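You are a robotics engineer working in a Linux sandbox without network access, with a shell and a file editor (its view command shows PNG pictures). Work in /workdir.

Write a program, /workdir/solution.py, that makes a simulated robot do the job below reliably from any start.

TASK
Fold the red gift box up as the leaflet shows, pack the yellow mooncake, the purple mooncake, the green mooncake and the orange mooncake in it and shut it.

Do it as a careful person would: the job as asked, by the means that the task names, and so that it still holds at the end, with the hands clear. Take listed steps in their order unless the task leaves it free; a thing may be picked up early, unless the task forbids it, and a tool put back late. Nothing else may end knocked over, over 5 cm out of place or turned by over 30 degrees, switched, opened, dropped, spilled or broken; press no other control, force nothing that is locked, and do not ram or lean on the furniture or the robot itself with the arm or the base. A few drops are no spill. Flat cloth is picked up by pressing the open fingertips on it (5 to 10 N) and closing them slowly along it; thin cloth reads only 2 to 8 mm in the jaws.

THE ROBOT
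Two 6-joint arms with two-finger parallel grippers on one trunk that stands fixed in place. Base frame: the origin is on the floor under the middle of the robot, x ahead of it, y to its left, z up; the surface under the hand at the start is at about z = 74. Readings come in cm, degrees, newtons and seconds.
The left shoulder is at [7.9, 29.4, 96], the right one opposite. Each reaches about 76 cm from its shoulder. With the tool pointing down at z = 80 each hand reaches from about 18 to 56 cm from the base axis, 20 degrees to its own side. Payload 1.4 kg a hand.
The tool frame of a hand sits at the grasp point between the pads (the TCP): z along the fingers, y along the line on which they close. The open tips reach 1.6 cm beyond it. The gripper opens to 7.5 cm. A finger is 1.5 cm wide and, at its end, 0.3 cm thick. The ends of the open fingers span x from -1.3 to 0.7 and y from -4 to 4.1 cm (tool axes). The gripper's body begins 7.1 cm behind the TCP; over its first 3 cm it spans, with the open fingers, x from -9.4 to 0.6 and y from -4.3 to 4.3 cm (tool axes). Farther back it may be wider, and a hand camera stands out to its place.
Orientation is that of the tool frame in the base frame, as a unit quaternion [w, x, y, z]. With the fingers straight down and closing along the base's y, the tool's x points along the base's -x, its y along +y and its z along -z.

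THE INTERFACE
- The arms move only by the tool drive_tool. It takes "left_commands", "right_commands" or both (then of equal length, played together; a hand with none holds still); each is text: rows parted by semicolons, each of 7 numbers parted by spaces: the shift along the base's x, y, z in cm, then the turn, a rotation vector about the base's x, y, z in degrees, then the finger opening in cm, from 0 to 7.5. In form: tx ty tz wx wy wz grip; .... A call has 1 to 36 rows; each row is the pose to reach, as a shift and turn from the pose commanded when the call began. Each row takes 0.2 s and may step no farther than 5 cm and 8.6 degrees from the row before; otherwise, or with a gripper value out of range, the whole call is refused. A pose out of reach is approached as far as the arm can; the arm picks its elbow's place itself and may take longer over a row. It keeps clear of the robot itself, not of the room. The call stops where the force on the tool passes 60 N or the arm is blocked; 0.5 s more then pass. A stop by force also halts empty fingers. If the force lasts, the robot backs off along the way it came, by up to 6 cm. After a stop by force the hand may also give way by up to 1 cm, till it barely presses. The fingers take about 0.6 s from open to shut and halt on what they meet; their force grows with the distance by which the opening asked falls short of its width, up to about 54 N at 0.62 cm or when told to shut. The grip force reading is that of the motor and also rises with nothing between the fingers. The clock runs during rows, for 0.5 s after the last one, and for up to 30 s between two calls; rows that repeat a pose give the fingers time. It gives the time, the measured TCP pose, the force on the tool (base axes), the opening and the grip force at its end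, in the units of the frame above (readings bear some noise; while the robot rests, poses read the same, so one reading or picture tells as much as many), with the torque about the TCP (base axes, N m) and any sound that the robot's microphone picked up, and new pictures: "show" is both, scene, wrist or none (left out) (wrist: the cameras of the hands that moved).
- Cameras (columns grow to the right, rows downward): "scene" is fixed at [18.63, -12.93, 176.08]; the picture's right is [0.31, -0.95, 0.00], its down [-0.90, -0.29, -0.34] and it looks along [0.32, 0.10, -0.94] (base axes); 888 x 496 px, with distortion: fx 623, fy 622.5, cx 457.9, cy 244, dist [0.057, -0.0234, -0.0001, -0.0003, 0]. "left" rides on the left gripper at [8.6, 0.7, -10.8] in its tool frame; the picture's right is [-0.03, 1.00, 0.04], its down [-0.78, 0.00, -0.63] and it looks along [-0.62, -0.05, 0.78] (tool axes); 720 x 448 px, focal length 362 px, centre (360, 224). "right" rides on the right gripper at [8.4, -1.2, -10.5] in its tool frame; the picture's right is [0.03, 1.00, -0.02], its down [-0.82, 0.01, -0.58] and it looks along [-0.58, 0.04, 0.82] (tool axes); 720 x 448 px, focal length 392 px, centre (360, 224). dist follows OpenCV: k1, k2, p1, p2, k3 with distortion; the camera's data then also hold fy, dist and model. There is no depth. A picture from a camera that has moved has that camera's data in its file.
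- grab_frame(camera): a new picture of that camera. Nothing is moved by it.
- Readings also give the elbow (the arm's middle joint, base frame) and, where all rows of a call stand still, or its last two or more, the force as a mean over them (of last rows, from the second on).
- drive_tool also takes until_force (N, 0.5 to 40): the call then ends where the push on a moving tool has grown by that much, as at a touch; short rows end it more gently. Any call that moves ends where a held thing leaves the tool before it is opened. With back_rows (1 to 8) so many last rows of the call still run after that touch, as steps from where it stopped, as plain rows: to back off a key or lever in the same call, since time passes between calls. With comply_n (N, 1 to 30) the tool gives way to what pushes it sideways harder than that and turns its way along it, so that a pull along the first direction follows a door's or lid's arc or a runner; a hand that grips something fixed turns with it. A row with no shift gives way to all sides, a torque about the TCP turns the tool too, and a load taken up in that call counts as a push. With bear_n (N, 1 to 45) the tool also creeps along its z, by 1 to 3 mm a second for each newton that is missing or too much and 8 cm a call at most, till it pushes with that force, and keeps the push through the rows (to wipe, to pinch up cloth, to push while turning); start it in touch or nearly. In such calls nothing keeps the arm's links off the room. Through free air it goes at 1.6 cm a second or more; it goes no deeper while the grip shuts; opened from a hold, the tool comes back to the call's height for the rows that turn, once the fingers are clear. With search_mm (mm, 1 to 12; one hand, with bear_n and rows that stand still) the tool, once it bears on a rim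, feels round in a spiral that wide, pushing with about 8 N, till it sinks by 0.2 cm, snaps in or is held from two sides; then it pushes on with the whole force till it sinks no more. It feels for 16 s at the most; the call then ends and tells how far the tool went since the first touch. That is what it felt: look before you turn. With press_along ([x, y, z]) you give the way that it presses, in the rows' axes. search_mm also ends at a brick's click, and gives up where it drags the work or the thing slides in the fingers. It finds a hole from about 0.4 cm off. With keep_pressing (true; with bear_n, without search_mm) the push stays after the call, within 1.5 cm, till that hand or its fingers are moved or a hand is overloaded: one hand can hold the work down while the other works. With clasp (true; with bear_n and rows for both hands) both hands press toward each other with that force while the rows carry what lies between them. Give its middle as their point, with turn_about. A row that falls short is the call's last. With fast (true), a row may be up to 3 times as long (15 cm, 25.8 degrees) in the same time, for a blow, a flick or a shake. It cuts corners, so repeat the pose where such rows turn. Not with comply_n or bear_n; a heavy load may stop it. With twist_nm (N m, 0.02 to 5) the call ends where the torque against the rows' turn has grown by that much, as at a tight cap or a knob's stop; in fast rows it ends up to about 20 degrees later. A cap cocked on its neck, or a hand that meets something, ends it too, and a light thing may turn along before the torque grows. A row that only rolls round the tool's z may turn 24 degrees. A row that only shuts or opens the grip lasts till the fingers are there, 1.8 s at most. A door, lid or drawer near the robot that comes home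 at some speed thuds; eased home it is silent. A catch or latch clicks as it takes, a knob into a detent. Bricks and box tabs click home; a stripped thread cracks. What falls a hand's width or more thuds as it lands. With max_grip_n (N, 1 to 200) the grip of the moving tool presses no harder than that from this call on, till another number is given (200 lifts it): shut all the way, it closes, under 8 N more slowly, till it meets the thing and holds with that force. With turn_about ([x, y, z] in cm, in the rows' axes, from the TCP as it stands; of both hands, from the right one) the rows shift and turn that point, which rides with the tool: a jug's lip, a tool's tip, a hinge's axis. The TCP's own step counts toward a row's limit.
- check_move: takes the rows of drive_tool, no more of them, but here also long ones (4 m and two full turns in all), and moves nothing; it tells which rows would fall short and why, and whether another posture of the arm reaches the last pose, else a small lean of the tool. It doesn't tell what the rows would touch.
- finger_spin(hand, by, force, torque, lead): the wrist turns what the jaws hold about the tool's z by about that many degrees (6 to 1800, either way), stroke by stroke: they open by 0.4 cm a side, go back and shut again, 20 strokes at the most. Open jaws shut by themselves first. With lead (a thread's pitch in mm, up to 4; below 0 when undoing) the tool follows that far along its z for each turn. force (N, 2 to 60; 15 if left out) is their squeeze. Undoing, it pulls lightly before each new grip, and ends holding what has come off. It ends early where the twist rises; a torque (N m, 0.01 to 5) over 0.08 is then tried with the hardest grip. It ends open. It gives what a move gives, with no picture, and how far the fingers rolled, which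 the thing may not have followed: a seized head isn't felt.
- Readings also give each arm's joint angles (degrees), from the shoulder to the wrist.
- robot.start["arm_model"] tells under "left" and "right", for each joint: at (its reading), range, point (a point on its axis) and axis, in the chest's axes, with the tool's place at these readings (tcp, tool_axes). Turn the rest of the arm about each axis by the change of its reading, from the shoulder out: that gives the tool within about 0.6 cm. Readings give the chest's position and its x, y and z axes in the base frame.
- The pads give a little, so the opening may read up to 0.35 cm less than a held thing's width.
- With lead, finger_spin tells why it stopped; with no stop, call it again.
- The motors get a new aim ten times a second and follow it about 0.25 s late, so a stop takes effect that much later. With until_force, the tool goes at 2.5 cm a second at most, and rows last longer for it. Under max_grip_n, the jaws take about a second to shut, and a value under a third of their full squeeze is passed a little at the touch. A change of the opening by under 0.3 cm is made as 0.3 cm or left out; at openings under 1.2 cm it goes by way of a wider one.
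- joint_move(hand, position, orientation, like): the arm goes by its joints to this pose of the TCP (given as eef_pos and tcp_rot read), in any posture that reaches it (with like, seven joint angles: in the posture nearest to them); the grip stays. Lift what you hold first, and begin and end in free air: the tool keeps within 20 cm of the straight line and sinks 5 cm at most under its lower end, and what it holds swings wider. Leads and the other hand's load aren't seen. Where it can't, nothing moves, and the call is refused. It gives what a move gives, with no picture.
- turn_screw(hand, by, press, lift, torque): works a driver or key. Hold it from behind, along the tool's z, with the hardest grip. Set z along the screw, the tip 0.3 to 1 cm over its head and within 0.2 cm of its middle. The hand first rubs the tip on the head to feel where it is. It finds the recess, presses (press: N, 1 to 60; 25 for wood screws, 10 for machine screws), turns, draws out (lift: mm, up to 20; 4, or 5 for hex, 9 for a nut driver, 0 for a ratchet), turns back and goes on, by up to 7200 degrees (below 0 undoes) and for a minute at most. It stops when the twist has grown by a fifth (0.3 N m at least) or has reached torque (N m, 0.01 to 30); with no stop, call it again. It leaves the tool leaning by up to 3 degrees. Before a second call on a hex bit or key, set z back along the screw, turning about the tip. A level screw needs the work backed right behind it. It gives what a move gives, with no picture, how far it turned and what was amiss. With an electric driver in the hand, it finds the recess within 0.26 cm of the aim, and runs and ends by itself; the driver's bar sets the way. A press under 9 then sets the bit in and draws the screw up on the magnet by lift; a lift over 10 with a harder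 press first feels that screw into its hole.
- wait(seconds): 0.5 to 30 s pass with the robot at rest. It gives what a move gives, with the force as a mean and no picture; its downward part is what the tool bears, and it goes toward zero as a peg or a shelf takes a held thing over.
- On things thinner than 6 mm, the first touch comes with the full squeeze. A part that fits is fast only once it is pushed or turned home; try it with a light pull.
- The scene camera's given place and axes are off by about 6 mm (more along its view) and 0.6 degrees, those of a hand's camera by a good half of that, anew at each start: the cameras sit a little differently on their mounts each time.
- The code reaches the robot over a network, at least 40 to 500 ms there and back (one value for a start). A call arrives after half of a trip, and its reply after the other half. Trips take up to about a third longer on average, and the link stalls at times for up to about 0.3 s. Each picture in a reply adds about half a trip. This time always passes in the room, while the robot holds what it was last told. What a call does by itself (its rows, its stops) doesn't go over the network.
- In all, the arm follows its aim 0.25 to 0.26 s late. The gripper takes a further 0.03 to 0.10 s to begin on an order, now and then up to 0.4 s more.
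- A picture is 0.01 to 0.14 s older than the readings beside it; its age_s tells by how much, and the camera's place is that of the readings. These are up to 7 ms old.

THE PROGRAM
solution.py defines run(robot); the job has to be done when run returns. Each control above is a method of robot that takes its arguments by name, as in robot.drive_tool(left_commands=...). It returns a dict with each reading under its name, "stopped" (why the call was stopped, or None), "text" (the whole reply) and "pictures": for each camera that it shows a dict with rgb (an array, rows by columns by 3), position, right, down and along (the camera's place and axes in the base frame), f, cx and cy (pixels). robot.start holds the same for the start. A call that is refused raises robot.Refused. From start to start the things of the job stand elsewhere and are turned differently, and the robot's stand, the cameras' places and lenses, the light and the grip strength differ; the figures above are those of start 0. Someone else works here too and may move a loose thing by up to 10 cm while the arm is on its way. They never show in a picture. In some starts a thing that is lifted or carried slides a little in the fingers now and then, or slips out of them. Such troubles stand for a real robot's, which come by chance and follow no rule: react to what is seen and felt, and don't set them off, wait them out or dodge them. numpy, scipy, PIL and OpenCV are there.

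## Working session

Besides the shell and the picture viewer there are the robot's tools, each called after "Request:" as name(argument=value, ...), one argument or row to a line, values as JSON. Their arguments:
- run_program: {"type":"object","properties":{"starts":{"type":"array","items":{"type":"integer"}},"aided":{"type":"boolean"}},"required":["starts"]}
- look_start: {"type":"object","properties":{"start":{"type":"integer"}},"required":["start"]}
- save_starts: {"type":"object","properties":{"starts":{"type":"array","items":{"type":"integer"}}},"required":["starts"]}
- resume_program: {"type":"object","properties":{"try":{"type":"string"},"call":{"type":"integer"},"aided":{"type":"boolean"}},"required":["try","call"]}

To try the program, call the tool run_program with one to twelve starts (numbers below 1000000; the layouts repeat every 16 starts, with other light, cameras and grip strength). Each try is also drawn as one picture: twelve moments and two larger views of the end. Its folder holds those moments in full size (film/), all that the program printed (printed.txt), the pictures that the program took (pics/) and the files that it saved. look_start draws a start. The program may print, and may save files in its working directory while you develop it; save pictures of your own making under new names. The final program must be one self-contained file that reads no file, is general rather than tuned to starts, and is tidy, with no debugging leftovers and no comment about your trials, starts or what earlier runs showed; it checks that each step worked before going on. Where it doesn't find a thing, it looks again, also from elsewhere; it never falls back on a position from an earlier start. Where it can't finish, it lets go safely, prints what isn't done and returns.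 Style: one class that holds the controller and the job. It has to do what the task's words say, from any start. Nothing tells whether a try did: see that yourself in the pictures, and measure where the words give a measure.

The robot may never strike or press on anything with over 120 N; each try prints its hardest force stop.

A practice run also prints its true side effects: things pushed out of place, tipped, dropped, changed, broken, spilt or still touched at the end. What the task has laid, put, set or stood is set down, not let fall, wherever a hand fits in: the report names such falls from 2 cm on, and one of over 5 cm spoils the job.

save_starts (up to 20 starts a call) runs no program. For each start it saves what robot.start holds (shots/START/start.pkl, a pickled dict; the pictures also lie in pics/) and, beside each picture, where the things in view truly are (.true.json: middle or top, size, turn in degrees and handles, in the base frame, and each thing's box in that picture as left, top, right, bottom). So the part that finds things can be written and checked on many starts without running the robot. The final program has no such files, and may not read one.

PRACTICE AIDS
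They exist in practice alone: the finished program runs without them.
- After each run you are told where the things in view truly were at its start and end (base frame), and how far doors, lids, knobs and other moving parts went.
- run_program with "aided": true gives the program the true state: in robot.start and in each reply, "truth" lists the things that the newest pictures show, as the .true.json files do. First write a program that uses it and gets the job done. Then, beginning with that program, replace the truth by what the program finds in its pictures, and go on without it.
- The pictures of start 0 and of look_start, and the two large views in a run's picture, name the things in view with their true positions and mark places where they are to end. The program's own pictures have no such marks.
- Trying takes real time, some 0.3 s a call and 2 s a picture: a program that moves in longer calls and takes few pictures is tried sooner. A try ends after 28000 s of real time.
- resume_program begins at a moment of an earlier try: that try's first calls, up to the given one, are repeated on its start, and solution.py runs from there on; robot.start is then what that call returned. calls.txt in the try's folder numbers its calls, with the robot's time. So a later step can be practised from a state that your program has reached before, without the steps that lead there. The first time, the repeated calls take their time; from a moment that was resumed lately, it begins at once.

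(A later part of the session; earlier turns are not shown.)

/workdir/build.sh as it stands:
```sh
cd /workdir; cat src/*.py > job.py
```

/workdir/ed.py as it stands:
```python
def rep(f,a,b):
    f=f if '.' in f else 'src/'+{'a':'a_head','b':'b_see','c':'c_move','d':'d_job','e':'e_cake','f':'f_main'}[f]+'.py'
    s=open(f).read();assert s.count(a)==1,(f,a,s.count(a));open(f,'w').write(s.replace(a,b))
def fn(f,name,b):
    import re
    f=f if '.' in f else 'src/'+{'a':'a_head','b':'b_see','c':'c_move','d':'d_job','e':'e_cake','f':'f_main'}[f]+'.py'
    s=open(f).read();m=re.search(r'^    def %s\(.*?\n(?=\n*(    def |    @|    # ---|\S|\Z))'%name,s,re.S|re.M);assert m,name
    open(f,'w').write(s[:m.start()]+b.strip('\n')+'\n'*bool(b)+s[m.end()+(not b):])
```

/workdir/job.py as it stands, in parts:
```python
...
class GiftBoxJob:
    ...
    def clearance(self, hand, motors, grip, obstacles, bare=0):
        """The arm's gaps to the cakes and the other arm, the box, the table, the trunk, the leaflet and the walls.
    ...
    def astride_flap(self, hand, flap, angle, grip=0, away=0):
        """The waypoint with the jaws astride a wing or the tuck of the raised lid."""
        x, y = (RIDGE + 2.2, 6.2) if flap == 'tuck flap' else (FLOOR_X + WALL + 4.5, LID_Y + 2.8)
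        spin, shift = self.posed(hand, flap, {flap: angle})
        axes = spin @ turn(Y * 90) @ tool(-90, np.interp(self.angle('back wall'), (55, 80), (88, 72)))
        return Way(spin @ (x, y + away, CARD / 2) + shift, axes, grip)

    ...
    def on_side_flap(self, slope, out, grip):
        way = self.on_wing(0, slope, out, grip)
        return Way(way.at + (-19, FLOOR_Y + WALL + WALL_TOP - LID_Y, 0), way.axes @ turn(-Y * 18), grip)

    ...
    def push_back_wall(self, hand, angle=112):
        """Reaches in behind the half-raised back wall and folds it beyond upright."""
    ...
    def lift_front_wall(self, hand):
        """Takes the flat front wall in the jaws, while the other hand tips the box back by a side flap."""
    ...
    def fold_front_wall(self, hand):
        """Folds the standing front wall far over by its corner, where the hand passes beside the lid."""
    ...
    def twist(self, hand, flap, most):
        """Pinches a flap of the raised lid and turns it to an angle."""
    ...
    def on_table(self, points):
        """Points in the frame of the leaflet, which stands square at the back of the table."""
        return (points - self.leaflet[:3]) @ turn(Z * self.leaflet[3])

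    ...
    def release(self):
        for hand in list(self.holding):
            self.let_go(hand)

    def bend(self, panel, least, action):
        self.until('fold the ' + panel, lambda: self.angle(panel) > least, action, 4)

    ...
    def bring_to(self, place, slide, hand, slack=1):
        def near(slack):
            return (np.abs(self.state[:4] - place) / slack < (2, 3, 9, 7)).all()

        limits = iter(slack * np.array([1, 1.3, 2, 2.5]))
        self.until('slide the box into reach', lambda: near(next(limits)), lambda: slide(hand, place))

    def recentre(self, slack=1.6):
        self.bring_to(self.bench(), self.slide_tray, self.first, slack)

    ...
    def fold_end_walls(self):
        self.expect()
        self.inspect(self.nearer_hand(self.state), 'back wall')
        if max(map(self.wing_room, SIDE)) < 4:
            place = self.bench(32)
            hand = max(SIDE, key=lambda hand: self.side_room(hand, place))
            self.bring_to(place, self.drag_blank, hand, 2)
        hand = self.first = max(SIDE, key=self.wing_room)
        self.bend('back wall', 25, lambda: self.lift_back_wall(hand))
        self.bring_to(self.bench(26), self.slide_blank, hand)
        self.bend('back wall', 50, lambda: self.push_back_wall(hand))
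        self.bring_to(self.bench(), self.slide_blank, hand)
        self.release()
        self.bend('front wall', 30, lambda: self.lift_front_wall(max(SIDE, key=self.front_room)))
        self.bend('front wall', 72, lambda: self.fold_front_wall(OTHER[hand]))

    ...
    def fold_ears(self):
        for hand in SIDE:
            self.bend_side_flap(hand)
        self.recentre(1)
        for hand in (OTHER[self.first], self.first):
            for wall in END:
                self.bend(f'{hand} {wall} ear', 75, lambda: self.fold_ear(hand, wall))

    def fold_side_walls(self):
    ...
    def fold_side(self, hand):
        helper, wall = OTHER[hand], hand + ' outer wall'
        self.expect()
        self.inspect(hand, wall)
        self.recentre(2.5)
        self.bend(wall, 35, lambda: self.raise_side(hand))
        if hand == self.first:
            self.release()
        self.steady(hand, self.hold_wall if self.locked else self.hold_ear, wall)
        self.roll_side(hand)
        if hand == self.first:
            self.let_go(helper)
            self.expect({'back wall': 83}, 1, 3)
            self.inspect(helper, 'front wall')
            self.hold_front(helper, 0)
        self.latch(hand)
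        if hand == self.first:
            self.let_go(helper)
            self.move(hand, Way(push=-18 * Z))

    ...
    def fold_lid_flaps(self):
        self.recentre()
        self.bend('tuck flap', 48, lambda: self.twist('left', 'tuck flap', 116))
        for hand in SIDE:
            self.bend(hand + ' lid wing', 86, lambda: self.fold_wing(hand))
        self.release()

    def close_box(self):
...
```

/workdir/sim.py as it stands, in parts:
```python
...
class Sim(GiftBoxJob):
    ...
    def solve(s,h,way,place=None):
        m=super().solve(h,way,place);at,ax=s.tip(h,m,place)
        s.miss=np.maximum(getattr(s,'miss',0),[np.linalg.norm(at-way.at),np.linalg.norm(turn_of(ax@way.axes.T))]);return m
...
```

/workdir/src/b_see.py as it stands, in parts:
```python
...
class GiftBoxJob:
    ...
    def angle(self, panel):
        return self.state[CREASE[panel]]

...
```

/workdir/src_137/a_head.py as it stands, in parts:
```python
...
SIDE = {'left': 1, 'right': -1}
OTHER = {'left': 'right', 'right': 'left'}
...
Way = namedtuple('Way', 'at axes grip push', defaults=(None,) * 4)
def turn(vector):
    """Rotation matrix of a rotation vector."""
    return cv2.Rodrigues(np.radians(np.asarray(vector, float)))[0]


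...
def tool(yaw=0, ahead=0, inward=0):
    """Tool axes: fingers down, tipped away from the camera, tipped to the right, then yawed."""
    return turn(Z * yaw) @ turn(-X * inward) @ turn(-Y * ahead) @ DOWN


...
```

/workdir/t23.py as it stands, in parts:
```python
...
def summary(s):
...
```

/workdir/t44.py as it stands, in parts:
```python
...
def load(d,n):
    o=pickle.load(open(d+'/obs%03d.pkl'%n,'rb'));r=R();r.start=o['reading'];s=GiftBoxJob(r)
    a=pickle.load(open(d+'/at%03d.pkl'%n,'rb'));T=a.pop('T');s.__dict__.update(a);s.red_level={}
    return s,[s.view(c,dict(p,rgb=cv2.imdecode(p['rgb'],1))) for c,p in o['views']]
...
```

```bash
cd /workdir && cat src/e_cake.py; cat go.sh; cat st.sh
```

```text
    # ------------------------------------------------------------------------ the mooncakes

    def on_table(self, points):
        """Points in the frame of the leaflet, which stands square at the back of the table."""
        return (points - self.leaflet[:3]) @ turn(Z * self.leaflet[3])

    @staticmethod
    def nearer_hand(place):
        return 'left' if place[1] > 0 else 'right'

    def may_be(self, name, square):
        """Whether a square has the hue of this cake and is not known to be another one."""
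        lowest, highest = CAKE_HUES[name]
        return lowest < square.hue < highest and self.apart(square.place, self.cakes_but(name)) > 4

    @staticmethod
    def apart(place, others):
        return min((np.linalg.norm(place[:2] - other[:2]) for other in others), default=np.inf)

    def sight(self, name, view, least):
        """The places on the table that look like this cake in a view."""
        for square in self.squares(view, np.array([40, 0, self.state[2]]), 75, .35, [self.cake_size - .1], range(0, 90, 15)):
            back, side, _ = self.on_table(square.place[:3])
            if (self.table_front - 10 < back < 25 * (abs(side) > LEAFLET_HALF + 5) and abs(side) < TABLE_HALF
                    and square.score > least and self.may_be(name, square)):
                yield square.place

    def measure(self, view, place, name, leniency):
        """Fits a square block to the edges near a place; gives nothing unless it is this cake."""
        pose, chance = self.camera_pose(self.state, view), np.random.default_rng(0)
        image = np.log(view.picture['rgb'].astype(np.float32) + 15)
        unit = np.array([(x, y, z) for z in (1, 0) for x, y in ((.5, -.5), (.5, .5), (-.5, .5), (-.5, -.5))])
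        starts, ends = np.r_[0:8, 0:4], np.array([1, 2, 3, 0, 5, 6, 7, 4, 4, 5, 6, 7])

        def corners(blocks):
            x, y, heading, size, height = blocks.T[..., None]
            u, v = size * unit[:, 0], size * unit[:, 1]
            return np.stack([x + u * cos(heading) - v * sin(heading), y + u * sin(heading) + v * cos(heading),
                             place[2] + height * unit[:, 2]], -1)

        def rate(blocks, reach):
            points = corners(blocks)
            facing = ((points[:, :4] - points[:, [3, 0, 1, 2]]) * (pose[0] - points[:, :4])).sum(2) > 0
            pixels = project(view.picture, pose, points)
            along = pixels[:, ends] - pixels[:, starts]
            length = np.linalg.norm(along, axis=2) + 1e-6
            normal = (along[..., ::-1] * (reach, -reach) / length[..., None])[:, :, None]
            line = pixels[:, starts, None] + along[:, :, None] * np.linspace(.08, .92, 8)[:, None]
            smooth = cv2.GaussianBlur(image, (0, 0), reach / 2)
            one, other, free = (sample(plane, spots.reshape(len(blocks), -1, 2)).reshape(len(blocks), 12, 8, -1)
                                for plane, spots in ((smooth, line + normal), (smooth, line - normal), (view.free, line)))
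            step = ((one - other) * (free > 0)).mean(2)
            step = np.linalg.norm(2 * step - 1.3 * step.mean(2, keepdims=True), axis=2)
            weight = np.c_[facing | True, facing, (facing != np.roll(facing, 1, 1)) / 2]
            return (weight * step / (step + .25)).sum(1) / weight.sum(1)

        blocks = np.c_[place[:2] + chance.uniform(-2.5, 2.5, (9000, 2)), chance.uniform(0, 90, 9000),
                       np.tile((self.cake_size, CAKE_HEIGHT), (9000, 1))]
        for reach in (5, 4, 3, 2.5, 2, 1.6, 1.4, 1.2):
            scores = rate(blocks, reach)
            best = blocks[np.argsort(-scores)[:int(3 * reach ** 2)]]
            blocks = best[chance.integers(len(best), size=1500)] + chance.normal(size=(1500, 5)) * (1, 1, 15, .8, .4) * reach / 30
            blocks[:, 3:] = np.clip(blocks[:, 3:], (4.9, 2.1), (6.2, 2.8))
        x, y, heading, size, _ = best[0]
        place = np.array([x, y, place[2], place[3] + wrap(heading - place[3], 90)])
        hue, saturation = self.top_tint(view, place)
        square = Square(scores.max(), place, size, hue)
        if square.score > .52 - leniency and saturation > .1 and self.may_be(name, square):
            return square

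    def top_tint(self, view, place, front=-2):
        """The colour that shows where the top of a cake would be."""
        spots = np.array([(x, y, CAKE_HEIGHT) for x in np.linspace(front, 2, 9) for y in np.linspace(-2, 2, 9)])
        pixels = project(view.picture, self.camera_pose(self.state, view), spots[None] @ turn(Z * place[3]).T + place[:3])
        return self.tint(view.camera, sample(view.picture['rgb'], pixels))

    def look_at(self, place, aheads=(20, 35, 5, 50, -10, -20), yaws=(0, -40, 40, -80, 80)):
        """A view of a place on the table from above, past the robot's trunk."""
        hand = self.nearer_hand(place)
        frame = np.r_[place[:3], bearing(*(place[:3] - shoulder(hand))[:2])]
        ways = [self.gazing(tool(yaw, ahead), 0 * Z, distance) for distance in (28, 36) for ahead in aheads for yaw in yaws]
        rays = np.array([self.frame(hand, frame)[1] @ (way.at + way.axes @ EYE) for way in ways])
        gaps = place[0] + rays[:, 0] / rays[:, 2] * (TRUNK[1, 2] - place[2]) - TRUNK[1, 0]
        ways = [way for way, gap in zip(ways, gaps) if gap >= min(3, np.median(gaps))]
        self.travel(hand, self.roomiest(hand, ways, place=frame), frame)
        self.idle.add(hand)
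        return self.view(hand)

    def hints(self, name, last, least):
        """Where a cake may be: where it lay last, else where a camera shows it, else where a search finds it."""
        search = [self.leaflet[:3] + turn(Z * self.leaflet[3]) @ (back, k * side, 0)
                  for back, side in ((-33, 34), (-14, 28), (-20, 42), (-33, 10)) for k in (1, -1)]
        yield from last
        yield from self.sight(name, self.view('scene'), least)
        for spot in last + search:
            yield from islice(self.sight(name, self.look_at(spot), least), 2)
            yield from self.sight(name, self.view('scene'), least)

    def locate(self, name):
        """Finds a cake and measures it from close by; a second search goes after fainter signs."""
        last = [self.cakes.pop(name)] if name in self.cakes else []
        for least, leniency in ((.42, 0), (.28, .05)):
            ruled_out = []
            for hint in self.hints(name, last, least):
                if self.apart(hint, ruled_out) < 2.5:
                    continue
                ruled_out.append(hint)
                cake = (self.measure(self.look_at(hint), hint, name, leniency)
                        or self.measure(self.look_at(hint, yaws=(60, -60, 20)), hint, name, leniency))
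                if cake:
                    self.sizes_seen.append(cake.size)
                    self.cakes[name], self.cake_size = cake.place, np.percentile(self.sizes_seen, 25)
                    return cake.place
        raise Unfinished(f'the {name} mooncake is not to be found')

    def grasp(self, hand, name, place, aheads):
        """The best waypoint with the jaws astride a cake, in the cake's frame, and the room that it leaves."""
        things = self.things(name)
        ways = [Way(turn(Z * yaw) @ (min(.3, (25 - ahead) / 30), 0, .7), tool(yaw, ahead), 7.5)
                for ahead in aheads for yaw in (0, 90, -90, 180)]
        return max(((way, round(self.room(hand, way, things, 3.5, place), 1)) for way in ways), key=lambda pair: pair[1])

    def strain(self, hand, name, place, aheads):
        """How hard it is for a hand to take a cake at a place."""
        return 20 * max(0, .3 - self.grasp(hand, name, place, aheads)[1]) + 3 * (hand != self.nearer_hand(place))

    def close_in(self, hand, way, name, leniency):
        """Brings the jaws over a cake and finds it from there; its size in the picture tells how far off it is."""
        place = self.cakes[name]
        for _ in range(3):
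            self.travel(hand, way._replace(at=way.at + 3 * (Z - way.axes[:, 2])), place)
            self.settle(hand)
            self.idle.add(hand)
            view = self.view(hand)
            cake = self.measure(view, place, name, leniency)
            if not cake or abs(cake.place[3] - place[3]) > 10:
                return None
            eye = self.camera_pose(self.state, view)[0]
            aimed, place = place, np.r_[eye + (cake.place[:3] - eye) * self.cake_size / cake.size, cake.place[3]]
            if np.linalg.norm(place[:2] - aimed[:2]) < 1.5:
                return place

    def pick(self, hand, name, aheads):
        """Takes a cake gently and lifts it; tells the hand's pose in the frame of the cake."""
        for leniency in (0, .08, .12, .16, .2):     # in the hand's shadow a cake may hardly stand out from the table
            way, room = self.grasp(hand, name, self.locate(name), aheads)
            if room < -2:
                break
            place = self.close_in(hand, way, name, leniency)
            if place is None:
                continue
            self.move(hand, way._replace(at=way.at + 2.6 * Z), place=place, speed=1)
            self.settle(hand)
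            self.move(hand, way, place=place, speed=.7)
            self.squeeze(hand, CAKE_GRIP)
            self.squeeze(hand, CAKE_GRIP)
            held = Way(*self.tip(hand, place=place))
            self.move(hand, Way(way.at + 4 * Z), place=place, speed=.7)
            if self.holds_cake(hand):
                quarter = turn(-Z * 90 * round(bearing(*held.axes[:2, 1]) / 90 - 1))
                del self.cakes[name]
                self.idle.discard(hand)
                self.carried[hand] = name, held, place
                return Way(quarter @ held.at, quarter @ held.axes)
            self.move(hand, Way(grip=7.5))
        raise Unfinished(f'the {name} mooncake cannot be picked up')

    def holds_cake(self, hand):
        return abs(self.width(hand) - self.cake_size) < .7

    def put(self, hand, held, place, route=((0, 4), (0, .5))):
        """Sets the cake down by way of points before and above its place; tells whether it was held to the end."""
        name = self.carried[hand][0]
        first, *ways = (held._replace(at=held.at + (x, 0, z)) for x, z in route)
        self.travel(hand, first, place)
        self.settle(hand)
        kept = self.holds_cake(hand)
        if kept:
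            for way in ways:
                self.move(hand, way, place=place, speed=.6)
                self.settle(hand)
            self.move(hand, Way(ways[-1].at - (route[-1][1] + .25) * Z), Way(), place=place, speed=.3)
            self.move(hand, Way(grip=self.width(hand) + .9), Way(), Way(), place=place)
            self.move(hand, Way(first.at + Z), place=place, speed=1)
        del self.carried[hand]
        self.move(hand, Way(grip=7.5))
        self.cakes[name] = place
        self.idle.add(hand)
        return kept

    def bother(self, name, place, boxes):
        """How much a cake at this place is in the way, and how hard it is to take up for packing."""
        return 4 * self.intrusion(place, boxes) + max(self.strain(self.nearer_hand(place), name, place, [ahead]) for ahead in SLOPES)

    @staticmethod
    def intrusion(place, boxes):
        """How far a place lies within the room that the hands need around the box at any of its places."""
        x, y, _ = np.array([(place[:3] - box[:3]) @ turn(Z * box[3]) for box in boxes]).T
        return np.min([np.interp(x, (16, 24), (36, 29)) - np.abs(y), x + 21, 36 - x], 0).max(initial=0)

    def free_spots(self, hand, name, boxes):
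        """Places on a hand's side of the table at which a cake may wait, each after its cost."""
        spots = []
        for back, side in np.mgrid[self.table_front + 6:5:2, -54:55:2].reshape(2, -1).T:
            at = self.leaflet[:3] + turn(Z * self.leaflet[3]) @ (back, side, 0)
            out = (at - shoulder(hand))[:2]
            gap = self.apart(at, self.cakes_but(name))
            cost = (8 * max(0, 11 - gap) + (np.linalg.norm(out) - 42) ** 2 / 50 + max(0, abs(side) - 48)
                    + 10 * max(0, self.table_front + 4 + abs(side) / 10 - back))
            if hand == self.nearer_hand(at):
                spots.append((cost, np.r_[at, bearing(*out)]))
        spots.sort(key=lambda spot: spot[0] + 4 * self.intrusion(spot[1], boxes))
        return [(cost + self.bother(name, spot, boxes), spot) for cost, spot in spots[:30]]

    def set_aside(self, name, boxes):
        """Moves a cake to where it is out of the way and easy to take up again, as long as that gains anything."""
        for _ in range(3):
            start = self.cakes[name] if name in self.cakes else self.locate(name)
            bother = self.bother(name, start, boxes)
            spots = {hand: self.free_spots(hand, name, boxes) if bother > 6 else [] for hand in SIDE}
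            choices = [(cost + self.strain(hand, name, start, ANY_SLOPE), hand)
                       for hand in SIDE for cost, _ in sorted(spots[hand], key=lambda spot: spot[0])[:1] if cost + 4 < bother]
            if not choices:
                break
            hand = min(choices)[1]
            held, things = self.pick(hand, name, ANY_SLOPE), self.things()
            _, spot = min(spots[hand], key=lambda spot: spot[0] - 20 * min(.5, self.room(hand, held, things, 3.5, spot[1])))
            self.put(hand, held, spot)
            self.locate(name)
        self.cleared.add(name)

    def lies_at(self, name, place):
        """Looks, from up to three sides, whether the top of this cake, not red card, shows at a place in the box."""
        lowest, highest = CAKE_HUES[name]
        tints = (self.top_tint(self.look_at(place, (20, 5, 28), [yaw]), place, 0) for yaw in (0, -40, 30))
        return any(lowest < hue < highest and saturation > .2 for hue, saturation in tints)

    def pack(self, name, end, side):
        """Lays a cake into a quarter of the box, as far back as it goes, so that the tuck finds room in front."""
        def strain(hand):
            return self.strain(hand, name, self.cakes[name], [SLOPES[end > 0]])

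        if name not in self.cakes or min(map(strain, SIDE)) > 25:
            self.set_aside(name, [self.state[:4]])
        hand = min(SIDE, key=strain)
        held = self.pick(hand, name, [SLOPES[end > 0]])
        size = self.cake_size
        self.expect()
        self.inspect(OTHER[hand], 'front wall')
        x = FLOOR_X - CARD / 2 - size * (1 - end / 2)
        place = np.r_[self.state[:3] + turn(Z * self.state[3]) @ (x, side * (size / 2 + .9), CARD), self.state[3]]
        spare = min(1.1, 2 * (FLOOR_X - CARD / 2 - size))
        route = [(-1.2, WALL + 1.5), (-1.2, .5)] if end > 0 else [(0, WALL + 1.5), (0, 4), (-spare, 3.6), (-spare, .5)]
        if self.put(hand, held, place, route + [(.6, .4)]) and self.lies_at(name, place):
            self.packed.add(name)
# usage: go.sh "step;step" [try call]
cd /workdir; sh build.sh; python3 -c "import job" || exit 1
R=None; [ -n "$2" ] && R="('$2',$3)"
cat > solution.py <<EOT
import sys; sys.path.insert(0,'/workdir')
from dev import *
def run(robot): Dev(robot).go("""$1""".split(';'),$R)
EOT
S1="s.survey();s.make_room()";S2="s.fold_end_walls()";S3="s.fold_ears()";S4="s.fold_side_walls()";S5="s.pack_cakes()";S6="s.fold_lid_flaps()";S7="s.close_box()"
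```

```bash
cd /workdir && cat sim.py t50.py plan.py t20.py | cut -c1-220; cat t20.before | cut -c1-200 | head -70
```

```text
from job import *
import traceback,tr
np.set_printoptions(suppress=True,linewidth=220,precision=1)
def fm(v): return ','.join('%.1f'%x for x in v)
class R: pass
class Sim(GiftBoxJob):
    def __init__(s,place=(44,0,74,0),**ang):
        r=R();r.start=tr.start(0);s.aim=None;r.Refused=KeyError
        super().__init__(r);s.state[:4]=place;s.leaflet=np.array([80,0,74,0.]);s.warn=[];s.set(**ang)
        for h in SIDE: s.aim[h]=s.solve(h,Way((33,34,97),tool(0,15)),WORLD)
    def set(s,**ang):
        for n,i in CREASE.items():
            a=''.join(x[0] for x in n.split()) if n!='lid' else 'lid'
            if a in ang: s.state[i]=ang[a]
            if n[:4] in('left','righ') and a[1:] in ang: s.state[i]=ang[a[1:]]
    def motors(s,h): return s.aim[h] if s.aim else super().motors(h)
    def width(s,h): return s.grip[h]
    def put(s,h,way,tips=False):
        m=s.solve(h,way);s.aim[h]=m;s.grip[h]=way.grip if way.grip is not None else s.grip[h];at,ax=s.tip(h)
        c=s.clearance(h,m,s.grip[h],s.obstacles(h),0 if tips else 9)
        return np.r_[np.linalg.norm(at-way.at),np.linalg.norm(turn_of(ax@way.axes.T)),c]
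    def gaps(s,h,skip=2.0):
        "gap of the hand (without the last cm of the fingers) to each panel"
        b=s.body(h);tip,ax=true_links(s.state,h,s.aim[h])[3];b=b[(b[:,:3]-tip)@ax[:,2]<-skip]
        T,S=panel_frames(s.state);o={}
        for i,n in enumerate(NAMES):
            l=(b[:,:3]-S[i])@T[i];out=np.maximum((BOUNDS[i,:,:2]@l[:,:2].T-BOUNDS[i,:,2:]).max(0),0)
            o[n]=(np.hypot(out,l[:,2]-.15)-.15-b[:,3]).min()
        return o
    def near(s,h,lim=.3,skip=2.0): return ' '.join('%s:%.1f'%(''.join(x[0] for x in n.split()),g) for n,g in s.gaps(h,skip).items() if g<lim)
    def solve(s,h,way,place=None):
        m=super().solve(h,way,place);at,ax=s.tip(h,m,place)
        s.miss=np.maximum(getattr(s,'miss',0),[np.linalg.norm(at-way.at),np.linalg.norm(turn_of(ax@way.axes.T))]);return m
    def play(s,h,rows,**k):
        who='>'.join(f.name for f in traceback.extract_stack() if f.name not in('play','move','<module>','<lambda>','attempt'))
        ob=s.obstacles(h);c=np.min([s.clearance(h,m,g,ob,0 if who.endswith('travel') else 9) for m,g,_ in rows[::2]+rows[-1:]],0)
        w=' '.join('%s:%.1f'%(n,v) for n,v in zip(('arm','card','table','trunk','leaf'),c) if v<(.3 if n!='card' or who.endswith('travel') else -9))
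        o=OTHER[h];ob_=s.body(o,s.aim[o]+s.give(o,s.aim[o],s.push[o]),s.grip[o])
        g=min((cdist(b[:,:3],ob_[:,:3])-b[:,3:]-ob_[:,3]).min() for b in (s.body(h,m+s.give(h,m,p),g) for m,g,p in rows[::2]+rows[-1:]))
        if g<3: w+=' cmd:%.1f'%(g-3)
        if s.miss[0]>.3 or s.miss[1]>5: w+=' miss %.1fcm %.0fdeg'%tuple(s.miss)
        if getattr(s,'watch',None) and not who.endswith('travel'):
            o={}
            for r in rows:
                s.aim[h],s.grip[h]=r[:2]
                for n,g in s.gaps(h).items(): o[n]=min(g,o.get(n,9))
            w+=''.join(' %s:%.1f'%(''.join(x[0] for x in n.split()),g) for n,g in o.items() if g<1.2 and re.search(s.watch,n))
        if w: s.warn.append('%s %s %s'%(who,h[0],w))
        s.miss=np.zeros(2);s.aim[h],s.grip[h],s.push[h]=rows[-1]
    def room(s,*a,**k):
        m=getattr(s,'miss',np.zeros(2));r=super().room(*a,**k);s.miss=m;return r
    def bench(s,*a):
        r=super().bench(*a);s.miss=np.zeros(2);s.__dict__.setdefault('B',[]).append(r[[0,1,3]].astype(int).tolist());return r
    def settle(s,h): pass
    def view(s,*a): pass
    def observe(s,*a,**k): s.doubt=np.diag(np.minimum(np.diag(s.doubt),1));return .9
    def dwell(s,*a): s.clicks=1
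    def refind(s): pass
    def pinch(s,h,*a): s.squeeze(h,50)
from t23 import *
T=tr.truth(8);b=T['red gift box'];s=Sim((*b['centre'][:2],b['centre'][2]-.15,wrap(b['yaw']+90)))
s.leaflet=pickle.load(open('leaf.pkl','rb'))[8];s.leaflet[2]=s.state[2];s.table_front=s.on_table(s.obstacles('left')[0].data)[:,0].min()+2
if __name__=='__main__':
  print(s.table_front)
  for h in SIDE: print(h,s.put(h,s.on_side_flap(37,3.6,4)));s.park(h)
  for x in (34,38,42):
    for hd in (-20,-10,0):
        o=[]
        for y in (-16,-12,-8,-4,0,4):
            s.state[[0,1,3]]=x,y,hd;o.append('%d/%d/%d'%(s.wing_room('left'),s.side_room('left',None),s.wing_room('right')))
        print(x,hd,*o)
from sim import *
def plan(s,boxes,cakes=(),name='v/m.png',S=4):
    im=np.full((130*S,170*S,3),255,np.uint8)
    px=lambda p:np.c_[(70-np.atleast_2d(p)[:,1])*S,(105-np.atleast_2d(p)[:,0])*S].astype(np.int32)
    L=lambda pts:px(np.array([(*p,0) for p in pts])@turn(Z*s.leaflet[3]).T+s.leaflet[:3])
    cv2.fillPoly(im,[L([(-50,-64),(-50,64),(25,64),(25,-64)])],(200,220,235))
    cv2.fillPoly(im,[L([(0,-21),(0,21),(13.5,21),(13.5,-21)])],(150,150,150))
    cv2.polylines(im,[px(np.array([(-10,-42.7),(16.6,-42.7),(16.6,42.7),(-10,42.7)]))],True,(0,0,0),2)
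    for k,b in enumerate(boxes):
        for p in PANELS.values(): cv2.polylines(im,[px(p.outline@turn(Z*b[3])[:2,:2].T+b[:2])],True,[(0,0,255),(255,0,0),(0,150,0),(200,0,200)][k%4],1)
    for c in cakes: cv2.circle(im,px(np.array(c[:2]))[0].tolist(),3*S,(0,120,255),-1)
    for x in range(0,101,20):
        for y in range(-80,61,20): cv2.putText(im,f'{x},{y}',px(np.array((x,y)))[0].tolist(),0,.3,(90,90,90))
    cv2.imwrite(name,im)
if __name__=='__main__':
    import pickle
    s=Sim();s.leaflet=pickle.load(open('leaf.pkl','rb'))[8];print(s.leaflet)
    plan(s,[np.array([23.3,-22.5,74,-40]),np.array([42,-13,74,-10]),np.array([42,3,74,-10])],[(29.8,1.9),(49.8,-13.6),(4.3,-59.7)])
from t23 import *
def one(i):
    T=tr.truth(i);b=T['red gift box'];s=Sim((*b['centre'][:2],b['centre'][2]-.15,wrap(b['yaw']+90)))
    s.leaflet=pickle.load(open('leaf.pkl','rb'))[i];s.leaflet[2]=s.state[2]
    s.table_front=s.on_table(s.obstacles('left')[0].data)[:,0].min()+2
    o='%d '%i
    try: s.fold_end_walls();s.fold_ears();s.fold_side_walls();s.fold_lid_flaps();s.close_box()
    except Unfinished as e: o+='EXC %s '%e
    if len(sys.argv)==2: print(s.state[:4],[w for w in s.warn if "leaf" in w])
    return o+str(s.B)+summary(s)
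for l in Pool(2).map(one,list(map(int,sys.argv[1:])) or range(16),1): print(l[:400])
0 [[44, 2, 0], [44, 2, 0], [44, 2, 0], [44, 2, 0], [44, 2, 0], [44, 2, 0], [44, 2, 0], [44, 2, 0]]lift_back_wall:l deg8 | lift_back_wall:r cmd-0.4 | inspect:r cmd-0.6 | hold_front:r cmd-0.4
1 [[35, 10, -12], [39, 8, -6], [42, 4, -9], [42, 4, -9], [42, 4, -9], [42, 4, -9], [42, 4, -9], [42, 4, -9], [42, 4, -9]]lift_back_wall:r cmd-1.2 | push_back_wall:l deg8 | fold_ear:r leaf-2.9 | inspec
2 [[40, -8, 6], [42, -6, 9], [42, -6, 9], [42, -6, 9], [42, -6, 9], [42, -6, 9], [42, -6, 9], [42, -6, 9]]lift_back_wall:r deg8 | push_back_wall:r deg9 | fold_ear:l leaf-3.0
3 [[44, -2, 0], [44, -2, 0], [44, -2, 0], [44, -2, 0], [44, -2, 0], [44, -2, 0], [44, -2, 0], [44, -2, 0]]lift_back_wall:l cmd-1.0 | inspect:l cmd-0.6 | hold_front:l cmd-0.4
4 [[42, 2, -3], [43, 0, -3], [43, 0, -3], [43, 0, -3], [43, 0, -3], [43, 0, -3], [43, 0, -3], [43, 0, -3]]lift_back_wall:l deg12 | lift_back_wall:r cmd-0.4 | inspect:r cmd-0.4 | hold_front:r cmd-0.2
5 [[43, 0, -3], [43, 0, -3], [43, 0, -3], [43, 0, -3], [43, 0, -3], [43, 0, -3], [43, 0, -3], [43, 0, -3]]hold_front:r cmd-0.5
6 [[44, 2, 0], [44, 2, 0], [44, 2, 0], [44, 2, 0], [44, 2, 0], [44, 2, 0], [44, 2, 0], [44, 2, 0]]lift_back_wall:l deg15 | lift_back_wall:r cmd-0.9 | inspect:r cmd-0.4 | hold_front:r cmd-0.2
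7 [[44, 2, 0], [44, 2, 0], [44, 2, 0], [44, 2, 0], [44, 2, 0], [44, 2, 0], [44, 2, 0], [44, 2, 0]]lift_back_wall:l deg10 | inspect:r cmd-0.6 | hold_front:r cmd-0.4
8 [[43, 4, -3], [43, -4, 12], [44, -4, 15], [43, -4, 12], [44, -4, 15], [44, -4, 15], [44, -4, 15], [44, -4, 15], [44, -4, 15]]drag_blank:l leaf-5.5 | leave_flap:l leaf-8.2 | inspect:l leaf-8.2 | leve
9 [[43, 2, 0], [43, 2, 0], [43, 2, 0], [43, 2, 0], [43, 2, 0], [43, 2, 0], [43, 2, 0], [43, 2, 0]]lift_back_wall:l deg14 | lift_back_wall:r cmd-0.6 | push_back_wall:l leaf-0.3 | inspect:r cmd-0.4 | ho
10 [[44, 0, 0], [44, 0, 0], [44, 0, 0], [44, 0, 0], [44, 0, 0], [44, 0, 0], [44, 0, 0], [44, 0, 0]]lever:l deg10 | lift_back_wall:l deg12 | hold_front:r cmd-0.7
11 [[44, 2, 0], [44, 2, 0], [44, 2, 0], [44, 2, 0], [44, 2, 0], [44, 2, 0], [44, 2, 0], [44, 2, 0]]lift_back_wall:l deg9 | inspect:r cmd-0.4 | hold_front:r cmd-0.2
12 [[44, -2, 0], [44, -2, 0], [44, -2, 0], [44, -2, 0], [44, -2, 0], [44, -2, 0], [44, -2, 0], [44, -2, 0]]lift_back_wall:r deg12 | lift_back_wall:l cmd-0.1 | inspect:l cmd-0.4 | hold_front:l cmd-0.2
13 [[39, 0, 3], [43, 0, 6], [43, 0, 6], [43, 0, 6], [43, 0, 6], [43, 0, 6], [43, 0, 6], [43, 0, 6]]lever:r deg12 | lift_back_wall:l cmd-0.2 | hold_front:l cmd-0.5
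14 [[44, 2, 0], [44, 2, 0], [44, 2, 0], [44, 2, 0], [44, 2, 0], [44, 2, 0], [44, 2, 0], [44, 2, 0]]lift_back_wall:l deg14 | inspect:r cmd-0.4 | hold_front:r cmd-0.2
15 [[38, -2, 0], [44, 0, -3], [44, 0, -3], [44, 0, -3], [44, 0, -3], [44, 0, -3], [44, 0, -3], [44, 0, -3]]lift_back_wall:l deg10 | inspect:r cmd-0.5 | hold_front:r cmd-0.3
```

Request:
look_start(
  start=8,
)

```text
t: 0.0
left_eef_pos: [27.1, -2.07, 94.91]
left_tcp_rot: [0.005, 0.007, 1.0, 0.0]
left_wrist_force: [-0.3, 0.6, -0.2]
left_torque: [-0.02, -0.03, 0.0]
left_width: 7.49
left_gripper_force: 0.1
left_joint angles: [51.7, 31.1, 0.0, 71.7, 76.8, 90.4, 50.9]
left_elbow: [15.69, 17.7, 118.6]
right_eef_pos: [35.03, -38.85, 94.67]
right_tcp_rot: [0.0, -0.007, 1.0, -0.003]
right_wrist_force: [0.9, 0.2, 0.0]
right_torque: [-0.01, 0.0, 0.01]
right_width: 7.49
right_gripper_force: 0.1
right_joint angles: [-14.6, 16.4, 0.0, 93.3, 70.2, 90.4, -15.4]
right_elbow: [15.09, -32.39, 121.27]
chest position: [0.0, 0.01, 96.0]
chest axes: [[1.0, -0.0005, 0.0], [0.0005, 1.0, 0.0], [0.0, 0.0, 1.0]]
pictures: runs/139_start8/pics/000_scene.png, runs/139_start8/pics/000_right.png, runs/139_start8/pics/000_left.png
```

```bash
cd /workdir && python3 plan.py; cat t23.py | head -30 | cut -c1-220
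```

```text
[ 46.  -42.   73.7 -38.9]
import os;os.environ['OMP_NUM_THREADS']=os.environ['OPENBLAS_NUM_THREADS']='1'
from sim import *
import sys,pickle
from multiprocessing import Pool
def summary(s):
    o={}
    for w in s.warn:
        p=w.split()[0].split('>');k=[x for x in p if x not in('travel','follow','steer','squeeze','until','bend','steady','hold_down','latch','let_go','slide_box')][-1]+':'+w.split()[1]
        for n,v in re.findall(r'(trunk|leaf|cmd):(\S+)',w):
            if float(v)<(-.6 if n=='arm' else 0): o[k,n]=min(o.get((k,n),9),float(v))
        m=re.search(r'miss (\S+)cm (\d+)',w)
        if m and (int(m[2])>7 if p[-1]!='travel' else int(m[2])>25): o[k,'deg']=max(o.get((k,'deg'),0),int(m[2]))
    return ' | '.join('%s %s%s'%(*k,v) for k,v in o.items())
def one(p):
    s=Sim((p[0],p[1],74,p[2]),bw=58,llw=25);s.leaflet[0]=110;s.slide_box=lambda *a:0
    try: s.push_front_wall('left');s.fold_ears();s.fold_side_walls();s.fold_lid_flaps();s.close_box()
    except Unfinished as e: return str(p)+' EXC '+str(e)
    return str(p)+' '+summary(s)
if __name__=='__main__':
    for l in Pool(2).map(one,[(44,0,0),(41,0,0),(38,0,0),(47,0,0),(44,6,0),(44,12,0),(44,0,10),(44,0,-10),(41,0,-10),(41,6,-10),(41,-6,-10),(41,-6,-18),(41,6,10),(41,6,18),(41,12,0),(41,12,10)],1): print(l[:420])
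```

View /workdir/runs/139_start8/pics/000_scene.png

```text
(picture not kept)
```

View /workdir/v/m.png

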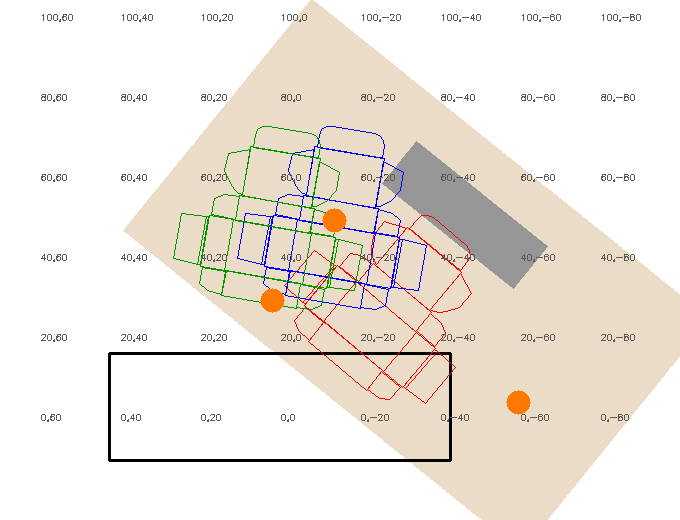

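```bash
cd /workdir && cat > t51.py <<'E'
from t23 import *
def one(p):
    s=Sim((p[0],p[1],74,p[2]),bw=40,llw=25,rlw=25);s.leaflet=pickle.load(open('leaf.pkl','rb'))[8];s.leaflet[2]=74;s.table_front=-48
    s.slide_box=lambda *a:0;s.bring_to=lambda *a:0;s.bench=lambda *a:s.state[:4];s.first='left'
    try:
        s.push_back_wall('left');s.release();s.lift_front_wall(max(SIDE,key=s.front_room));s.fold_front_wall('right')
        s.fold_ears();s.fold_side_walls();s.fold_lid_flaps();s.close_box()
    except Unfinished as e: return str(p)+' EXC '+str(e)+summary(s)
    return str(p)+' '+summary(s)
if __name__=='__main__':
    P=eval(sys.argv[1])
    for l in Pool(2).map(one,P,1): print(l[:520])
E
time python3 t51.py "[(x,y,h) for x in (42,) for y in (-12,-7,-2) for h in (-15,-23,-31)]+[(45,-7,-25)]" 2>&1 | grep -v "^In trying" | tail -20
```

```text
(42, -12, -15) push_back_wall:l leaf-1.8 | push_back_wall:l deg12 | inspect:l leaf-1.5 | fold_ear:r leaf-10.2 | fold_ear:l leaf-0.1 | fold_ear:l deg12 | inspect:r cmd-0.5 | hold_front:r cmd-0.3
(42, -12, -23) EXC I could not lock the right wallpush_back_wall:l deg31 | push_back_wall:l leaf-0.1 | hold_side_flap:l leaf-1.1 | leave_flap:l leaf-2.2 | park:l leaf-1.5 | fold_ear:r deg10 | fold_ear:r leaf-6.9 | fold_ear:l deg22 | raise_side:l leaf-0.7
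(42, -12, -31) EXC I could not fold the right front earpush_back_wall:l deg42 | release:r cmd-0.1 | hold_side_flap:l leaf-3.0 | leave_flap:l leaf-3.7 | park:l leaf-3.6 | lever:r trunk-0.3 | clear_hands:l deg14
(42, -7, -15) push_back_wall:l leaf-6.1 | push_back_wall:l deg10 | inspect:l leaf-3.9 | fold_ear:r leaf-6.8 | fold_ear:l leaf-4.5 | fold_ear:l deg11 | raise_side:l leaf-3.1 | fold_wing:l leaf-1.1
(42, -7, -23) EXC the right hand has no free waypush_back_wall:l leaf-4.6 | push_back_wall:l deg30 | inspect:l leaf-2.8
(42, -7, -31) EXC I could not fold the right front earpush_back_wall:l leaf-2.5 | push_back_wall:l deg40 | inspect:l leaf-1.1 | hold_side_flap:l leaf-7.7 | pinch:l leaf-3.3 | lift_front_wall:l leaf-3.8 | leave_flap:l leaf-8.2 | park:l leaf-8.0 | fold_front_wall:r trunk-0.8 | lever:r trunk-0.3 | clear_hands:l deg10
(42, -2, -15) push_back_wall:l leaf-10.3 | push_back_wall:l deg10 | inspect:l leaf-8.0 | fold_ear:r leaf-3.0 | fold_ear:l leaf-8.8 | fold_ear:l deg11 | raise_side:l leaf-7.9 | take_flap:l leaf-2.4 | fold_wing:l leaf-4.9
(42, -2, -23) EXC the right hand has no free waypush_back_wall:l leaf-8.7 | push_back_wall:l deg30 | inspect:l leaf-6.7
(42, -2, -31) EXC the right hand has no free waypush_back_wall:l leaf-6.7 | push_back_wall:l deg39 | inspect:l leaf-5.3 | lever:r trunk-0.3
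(45, -7, -25) push_back_wall:l leaf-4.7 | push_back_wall:l deg39 | inspect:l leaf-3.3 | hold_side_flap:r trunk-0.1 | fold_ear:r leaf-4.1 | fold_ear:l leaf-3.6 | fold_ear:l deg31 | raise_side:l leaf-7.7 | raise_side:r trunk-0.4 | take_flap:l deg17 | twist:l deg17 | take_flap:l leaf-1.8 | fold_wing:l leaf-1.4 | fold_wing:l deg15
real	0m11.346s
user	0m20.914s
sys	0m0.076s
```

```bash
cd /workdir && cat > e1.py <<'E'
from ed import *
fn('f','bench','''    def elbow_room(self, hand, place, obstacles):
        """The least gap to the leaflet and the walls in the work that a hand has next to do on its side of the box."""
        if self.angle('back wall') < 20:
            ways = [self.on_side_flap(37, 9, 4)]
        elif hand + ' inner wall' in self.locked:
            ways = [Way(np.array([5, 16.5, 11]), tool(-90, 71))]
        else:
            ways = [Way(np.array([11, y, 2]), tool(0, 0, 55)) for y in (13, 17.2)]
        return min(self.clearance(hand, self.solve(hand, way, place), 0, obstacles)[-1] for way in ways)

    def bench(self, hands=SIDE, depth=19):
        """The place for the box at which above all these hands reach round it, with so much room before the leaflet."""
        def cost(place):
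            corners = self.on_table(place[:3] + spots @ turn(Z * place[3])[:, :2].T)[:, 0]
            return (np.sum(((place - (44, 0, place[2], 0)) / (2, 5, 1, 7)) ** 2) + np.linalg.norm(place[:2] - self.state[:2]) / 5
                    + max(0, self.table_front - 2 - corners.min()) ** 2 / 4 + max(0, corners.max()) ** 2 * 2)

        def cramp(hand, place):
            return np.clip(.5 - self.elbow_room(hand, place, obstacles), 0, None if hand in hands else 4) ** 2

        spots = np.array([(x, k * y) for x, y in ((-8, 10), (depth, 10)) for k in (1, -1)]
                         + [(-2, 24 * k) for hand, k in SIDE.items() if self.angle(hand + ' inner wall') < 10])
        places = [np.array([x, y, self.state[2], heading]) for x in range(32, 49) for y in range(-16, 17, 2)
                  for heading in range(-15, 16, 3)]
        obstacles, least, best = self.obstacles('left'), np.inf, None
        for place in sorted(places, key=cost):
            if cost(place) >= least:
                break
            total = cost(place) + sum(cramp(hand, place) for hand in SIDE)
            if total < least:
                least, best = total, place
        return best
''')
fn('f','recentre','''    def recentre(self, hands=SIDE, slack=1.6):
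        self.bring_to(self.bench(hands), self.slide_tray, self.first, slack)
''')
rep('f',"self.bench(32)","self.bench(depth=32)")
rep('f',"self.bring_to(self.bench(26), self.slide_blank, hand)","self.bring_to(self.bench([hand], 26), self.slide_blank, hand)")
rep('f',"self.bring_to(self.bench(), self.slide_blank, hand)","self.bring_to(self.bench([hand]), self.slide_blank, hand)")
rep('f',"""        self.recentre(1)
        for hand in (OTHER[self.first], self.first):
""","""        for hand, slack in ((OTHER[self.first], 1), (self.first, 2)):
            self.recentre([hand], slack)
""")
rep('f',"self.recentre(2.5)","self.recentre([hand], 2.5)")
E
python3 e1.py && sh build.sh && sed -i 's/def bench(s,\*a):/def bench(s,*a,**k):/; s/r=super().bench(\*a)/r=super().bench(*a,**k)/' sim.py && sed -i 's/print(l\[:400\])/print(l[:700])/' t20.py && time python3 t20.py 1 2 8 13 2>&1 | tail; grep -n "LOWEST\|HIGHEST" src/a_head.py | head -3
```

```text
1 [[35, 10, -12], [39, 8, -6], [42, 4, -9], [42, 4, -9], [42, 4, -9], [42, 4, -9], [42, 4, -9], [43, 2, 0], [43, 2, 0], [43, 2, 0]]lift_back_wall:r cmd-1.2 | push_back_wall:l deg8 | fold_ear:r leaf-2.9 | inspect:r cmd-0.2
2 [[40, -8, 6], [42, -6, 9], [42, -6, 9], [42, -6, 9], [42, -6, 9], [42, -6, 9], [44, -2, 0], [44, -2, 0], [44, -2, 0]]lift_back_wall:r deg8 | push_back_wall:r deg9 | fold_ear:l leaf-3.0 | take_flap:l leaf-0.2
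8 [[43, 0, 6], [44, 4, 6], [44, 4, 6], [43, -12, 6], [44, 4, 6], [44, 4, 6], [42, -12, -9], [42, -6, 0], [42, -6, 0], [42, -6, 0]]lever:r deg10 | lift_back_wall:r leaf-1.3 | lift_back_wall:l cmd-0.7 | take_flap:r leaf-2.3 | push_back_wall:r leaf-1.9 | inspect:r leaf-1.9 | fold_ear:l leaf-0.1 | fold_ear:r leaf-1.1 | inspect:l cmd-0.6 | hold_front:l cmd-0.4 | take_flap:l leaf-3.3 | fold_wing:r leaf-1.2
13 [[39, 0, 3], [43, 0, 6], [43, 0, 6], [43, 0, 6], [43, 0, 6], [43, 0, 6], [44, 0, 0], [44, 0, 0], [44, 0, 0]]lever:r deg12 | lift_back_wall:l cmd-0.2 | hold_front:l cmd-0.5
73:LOWEST = np.array([-146, -86, -72, -176, -86, -115.])
74:HIGHEST = np.array([146, 116, 83, -3, 86, 115.])
134:    joints = np.clip(exact, LOWEST, HIGHEST)
real	0m46.205s
user	0m58.379s
sys	0m0.076s
```

```bash
cd /workdir && cat > e1.py <<'E'
from ed import *
fn('f','elbow_room','''    def elbow_room(self, hand, place, obstacles):
        """The least gap to the leaflet and the walls in the work that a hand has next to do on its side of the box."""
        ways = [self.on_side_flap(37, 9, 4)]
        if self.angle('back wall') > 20:
            ways = [self.astride_flap(hand, hand + ' lid wing', 25, 0, 6)]
            ways += [Way(np.array([11, y, 2]), tool(0, 0, 55)) for y in (13, 17.2) if hand + ' inner wall' not in self.locked]
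        return min(self.clearance(hand, self.solve(hand, way, place), 0, obstacles)[-1] for way in ways)
''')
E
python3 e1.py && sh build.sh && time python3 t20.py 1 2 8 13 2>&1 | tail
```

```text
1 [[35, 10, -12], [39, 8, -6], [42, 4, -9], [42, 4, -9], [42, 4, -9], [42, 4, -9], [42, 4, -9], [43, 2, 0], [43, 2, 0], [43, 2, 0]]lift_back_wall:r cmd-1.2 | push_back_wall:l deg8 | fold_ear:r leaf-2.9 | inspect:r cmd-0.2
2 [[40, -8, 6], [42, -6, 9], [42, -6, 9], [42, -6, 9], [42, -6, 9], [42, -6, 9], [44, -2, 0], [44, -2, 0], [44, -2, 0]]lift_back_wall:r deg8 | push_back_wall:r deg9 | fold_ear:l leaf-3.0 | take_flap:l leaf-0.2
8 [[43, 0, 6], [44, 4, 6], [44, 4, 6], [43, -12, 6], [44, 4, 6], [44, 4, 6], [42, -12, 3], [44, -2, 0], [44, -2, 0], [44, -2, 0]]lever:r deg10 | lift_back_wall:r leaf-1.3 | lift_back_wall:l cmd-0.7 | take_flap:r leaf-2.3 | push_back_wall:r leaf-1.9 | inspect:r leaf-1.9 | fold_ear:l leaf-0.1 | fold_ear:r leaf-1.1 | inspect:l cmd-0.6 | hold_front:l cmd-0.4 | take_flap:l leaf-8.1 | pinch:l leaf-2.7 | twist:l leaf-2.7 | fold_wing:l leaf-4.9 | inspect:l leaf-1.9
13 [[39, 0, 3], [43, 0, 6], [43, 0, 6], [43, 0, 6], [43, 0, 6], [43, 0, 6], [44, 0, 0], [44, 0, 0], [44, 0, 0]]lever:r deg12 | lift_back_wall:l cmd-0.2 | hold_front:l cmd-0.5
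real	1m0.214s
user	1m13.850s
sys	0m0.104s
```

```bash
cd /workdir && sed -i "s/hand + ' lid wing', 25, 0, 6)\]/hand + ' lid wing', 0, 0, 6)]/" src/f_main.py && sed -i 's/self.bench(depth=32)/self.bench(depth=33)/' src/f_main.py && sh build.sh && time python3 t20.py 1 2 8 13 2>&1 | tail
```

```text
1 [[34, 10, -12], [39, 8, -6], [42, 4, -9], [42, 4, -9], [42, 4, -9], [42, 4, -9], [42, 4, -9], [43, 2, 0], [43, 2, 0], [43, 2, 0]]push_back_wall:l deg8 | fold_ear:r leaf-2.9 | inspect:r cmd-0.2
2 [[40, -8, 6], [42, -6, 9], [42, -6, 9], [42, -6, 9], [42, -6, 9], [42, -6, 9], [44, -4, 0], [44, -4, 0], [44, -4, 0]]lift_back_wall:r deg8 | push_back_wall:r deg9 | fold_ear:l leaf-3.0
8 [[43, 0, 9], [43, 4, -15], [43, 6, -9], [43, -12, 6], [43, 6, -9], [43, 6, -9], [40, -10, -15], [40, -10, -15], [40, -10, -15], [40, -10, -15]]lever:r deg10 | lift_back_wall:r leaf-1.0 | lift_back_wall:r deg11 | lift_back_wall:l cmd-1.0 | take_flap:r leaf-3.4 | push_back_wall:r leaf-1.9 | fold_ear:l leaf-0.1 | hold_front:l cmd-2.8 | fold_side:r cmd-0.2 | inspect:r trunk-0.9 | hold_wall:r trunk-1.0 | fold_side_walls:r trunk-0.9 | take_flap:l leaf-0.1
13 [[39, 0, 3], [43, 0, 6], [43, 0, 6], [43, 0, 6], [43, 0, 6], [43, 0, 6], [44, 0, 0], [44, 0, 0], [44, 0, 0]]lever:r deg12 | lift_back_wall:l cmd-0.2 | hold_front:l cmd-0.5
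real	1m30.103s
user	1m44.917s
sys	0m0.107s
```

```bash
cd /workdir && cat > e1.py <<'E'
from ed import *
rep('f',"range(-15, 16, 3)","range(-9, 10, 3)")
rep('f',"+ [(-2, 24 * k) for hand, k in SIDE.items() if","+ [(x, 24 * k) for x in (-2, depth - 10) for hand, k in SIDE.items() if")
rep('f',"depth=33","depth=32")
rep('f',"""        self.recentre()
        self.bend('tuck flap', 48, lambda: self.twist('left', 'tuck flap', 116))
        for hand in SIDE:
""","""        self.recentre(['left'])
        self.bend('tuck flap', 48, lambda: self.twist('left', 'tuck flap', 116))
        for hand in SIDE:
            self.recentre([hand], 2)
""")
E
python3 e1.py && sh build.sh && time python3 t20.py 1 2 8 13 2>&1 | tail
```

```text
In trying to lock the left wall, I could not fold the left outer wall.
In trying to fold the left outer wall, the right hand has no free way.
In trying to fold the left outer wall, the right hand has no free way.
In trying to fold the left outer wall, the right hand has no free way.
In trying to fold the left outer wall, the right hand has no free way.
In trying to lock the left wall, I could not fold the left outer wall.
1 [[35, 12, -9], [39, 8, -6], [42, 4, -9], [42, 4, -9], [42, 4, -9], [42, 4, -9], [42, 4, -9], [43, 2, 0], [43, 2, 0], [43, 2, 0], [43, 2, 0], [43, 2, 0], [43, 2, 0], [43, 2, 0]]leave_flap:l leaf-0.4 | push_back_wall:l deg8 | fold_ear:r leaf-2.9 | inspect:r cmd-0.2
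2 [[40, -8, 6], [42, -6, 9], [42, -6, 9], [42, -6, 9], [42, -6, 9], [42, -6, 9], [44, -4, 0], [44, -4, 0], [44, -4, 0], [44, -4, 0], [44, -4, 0], [44, -4, 0], [44, -4, 0]]lift_back_wall:r deg8 | push_back_wall:r deg9 | fold_ear:l leaf-3.0
8 EXC I could not lock the left wall [[39, -2, -3], [41, 4, -9], [43, 6, -9], [43, -12, 6], [43, 6, -9], [43, 6, -9], [38, -10, -9], [38, -10, -9], [38, -10, -9]]lift_back_wall:r leaf-4.6 | pinch:r leaf-0.4 | lift_back_wall:r deg10 | lift_back_wall:l cmd-0.2 | push_back_wall:r leaf-2.9 | inspect:r leaf-0.5 | fold_ear:l leaf-0.1 | hold_front:l cmd-2.8 | fold_side:r cmd-0.2 | slide_tray:r trunk-0.3 | inspect:r trunk-1.6
13 [[39, 0, 3], [43, 0, 6], [43, 0, 6], [43, 0, 6], [43, 0, 6], [43, 0, 6], [44, 0, 0], [44, 0, 0], [44, 0, 0], [44, 0, 0], [44, 0, 0], [44, 0, 0], [44, 0, 0]]lever:r deg12 | lift_back_wall:l cmd-0.2 | hold_front:l cmd-0.5
real	1m3.799s
user	1m19.604s
sys	0m0.099s
```

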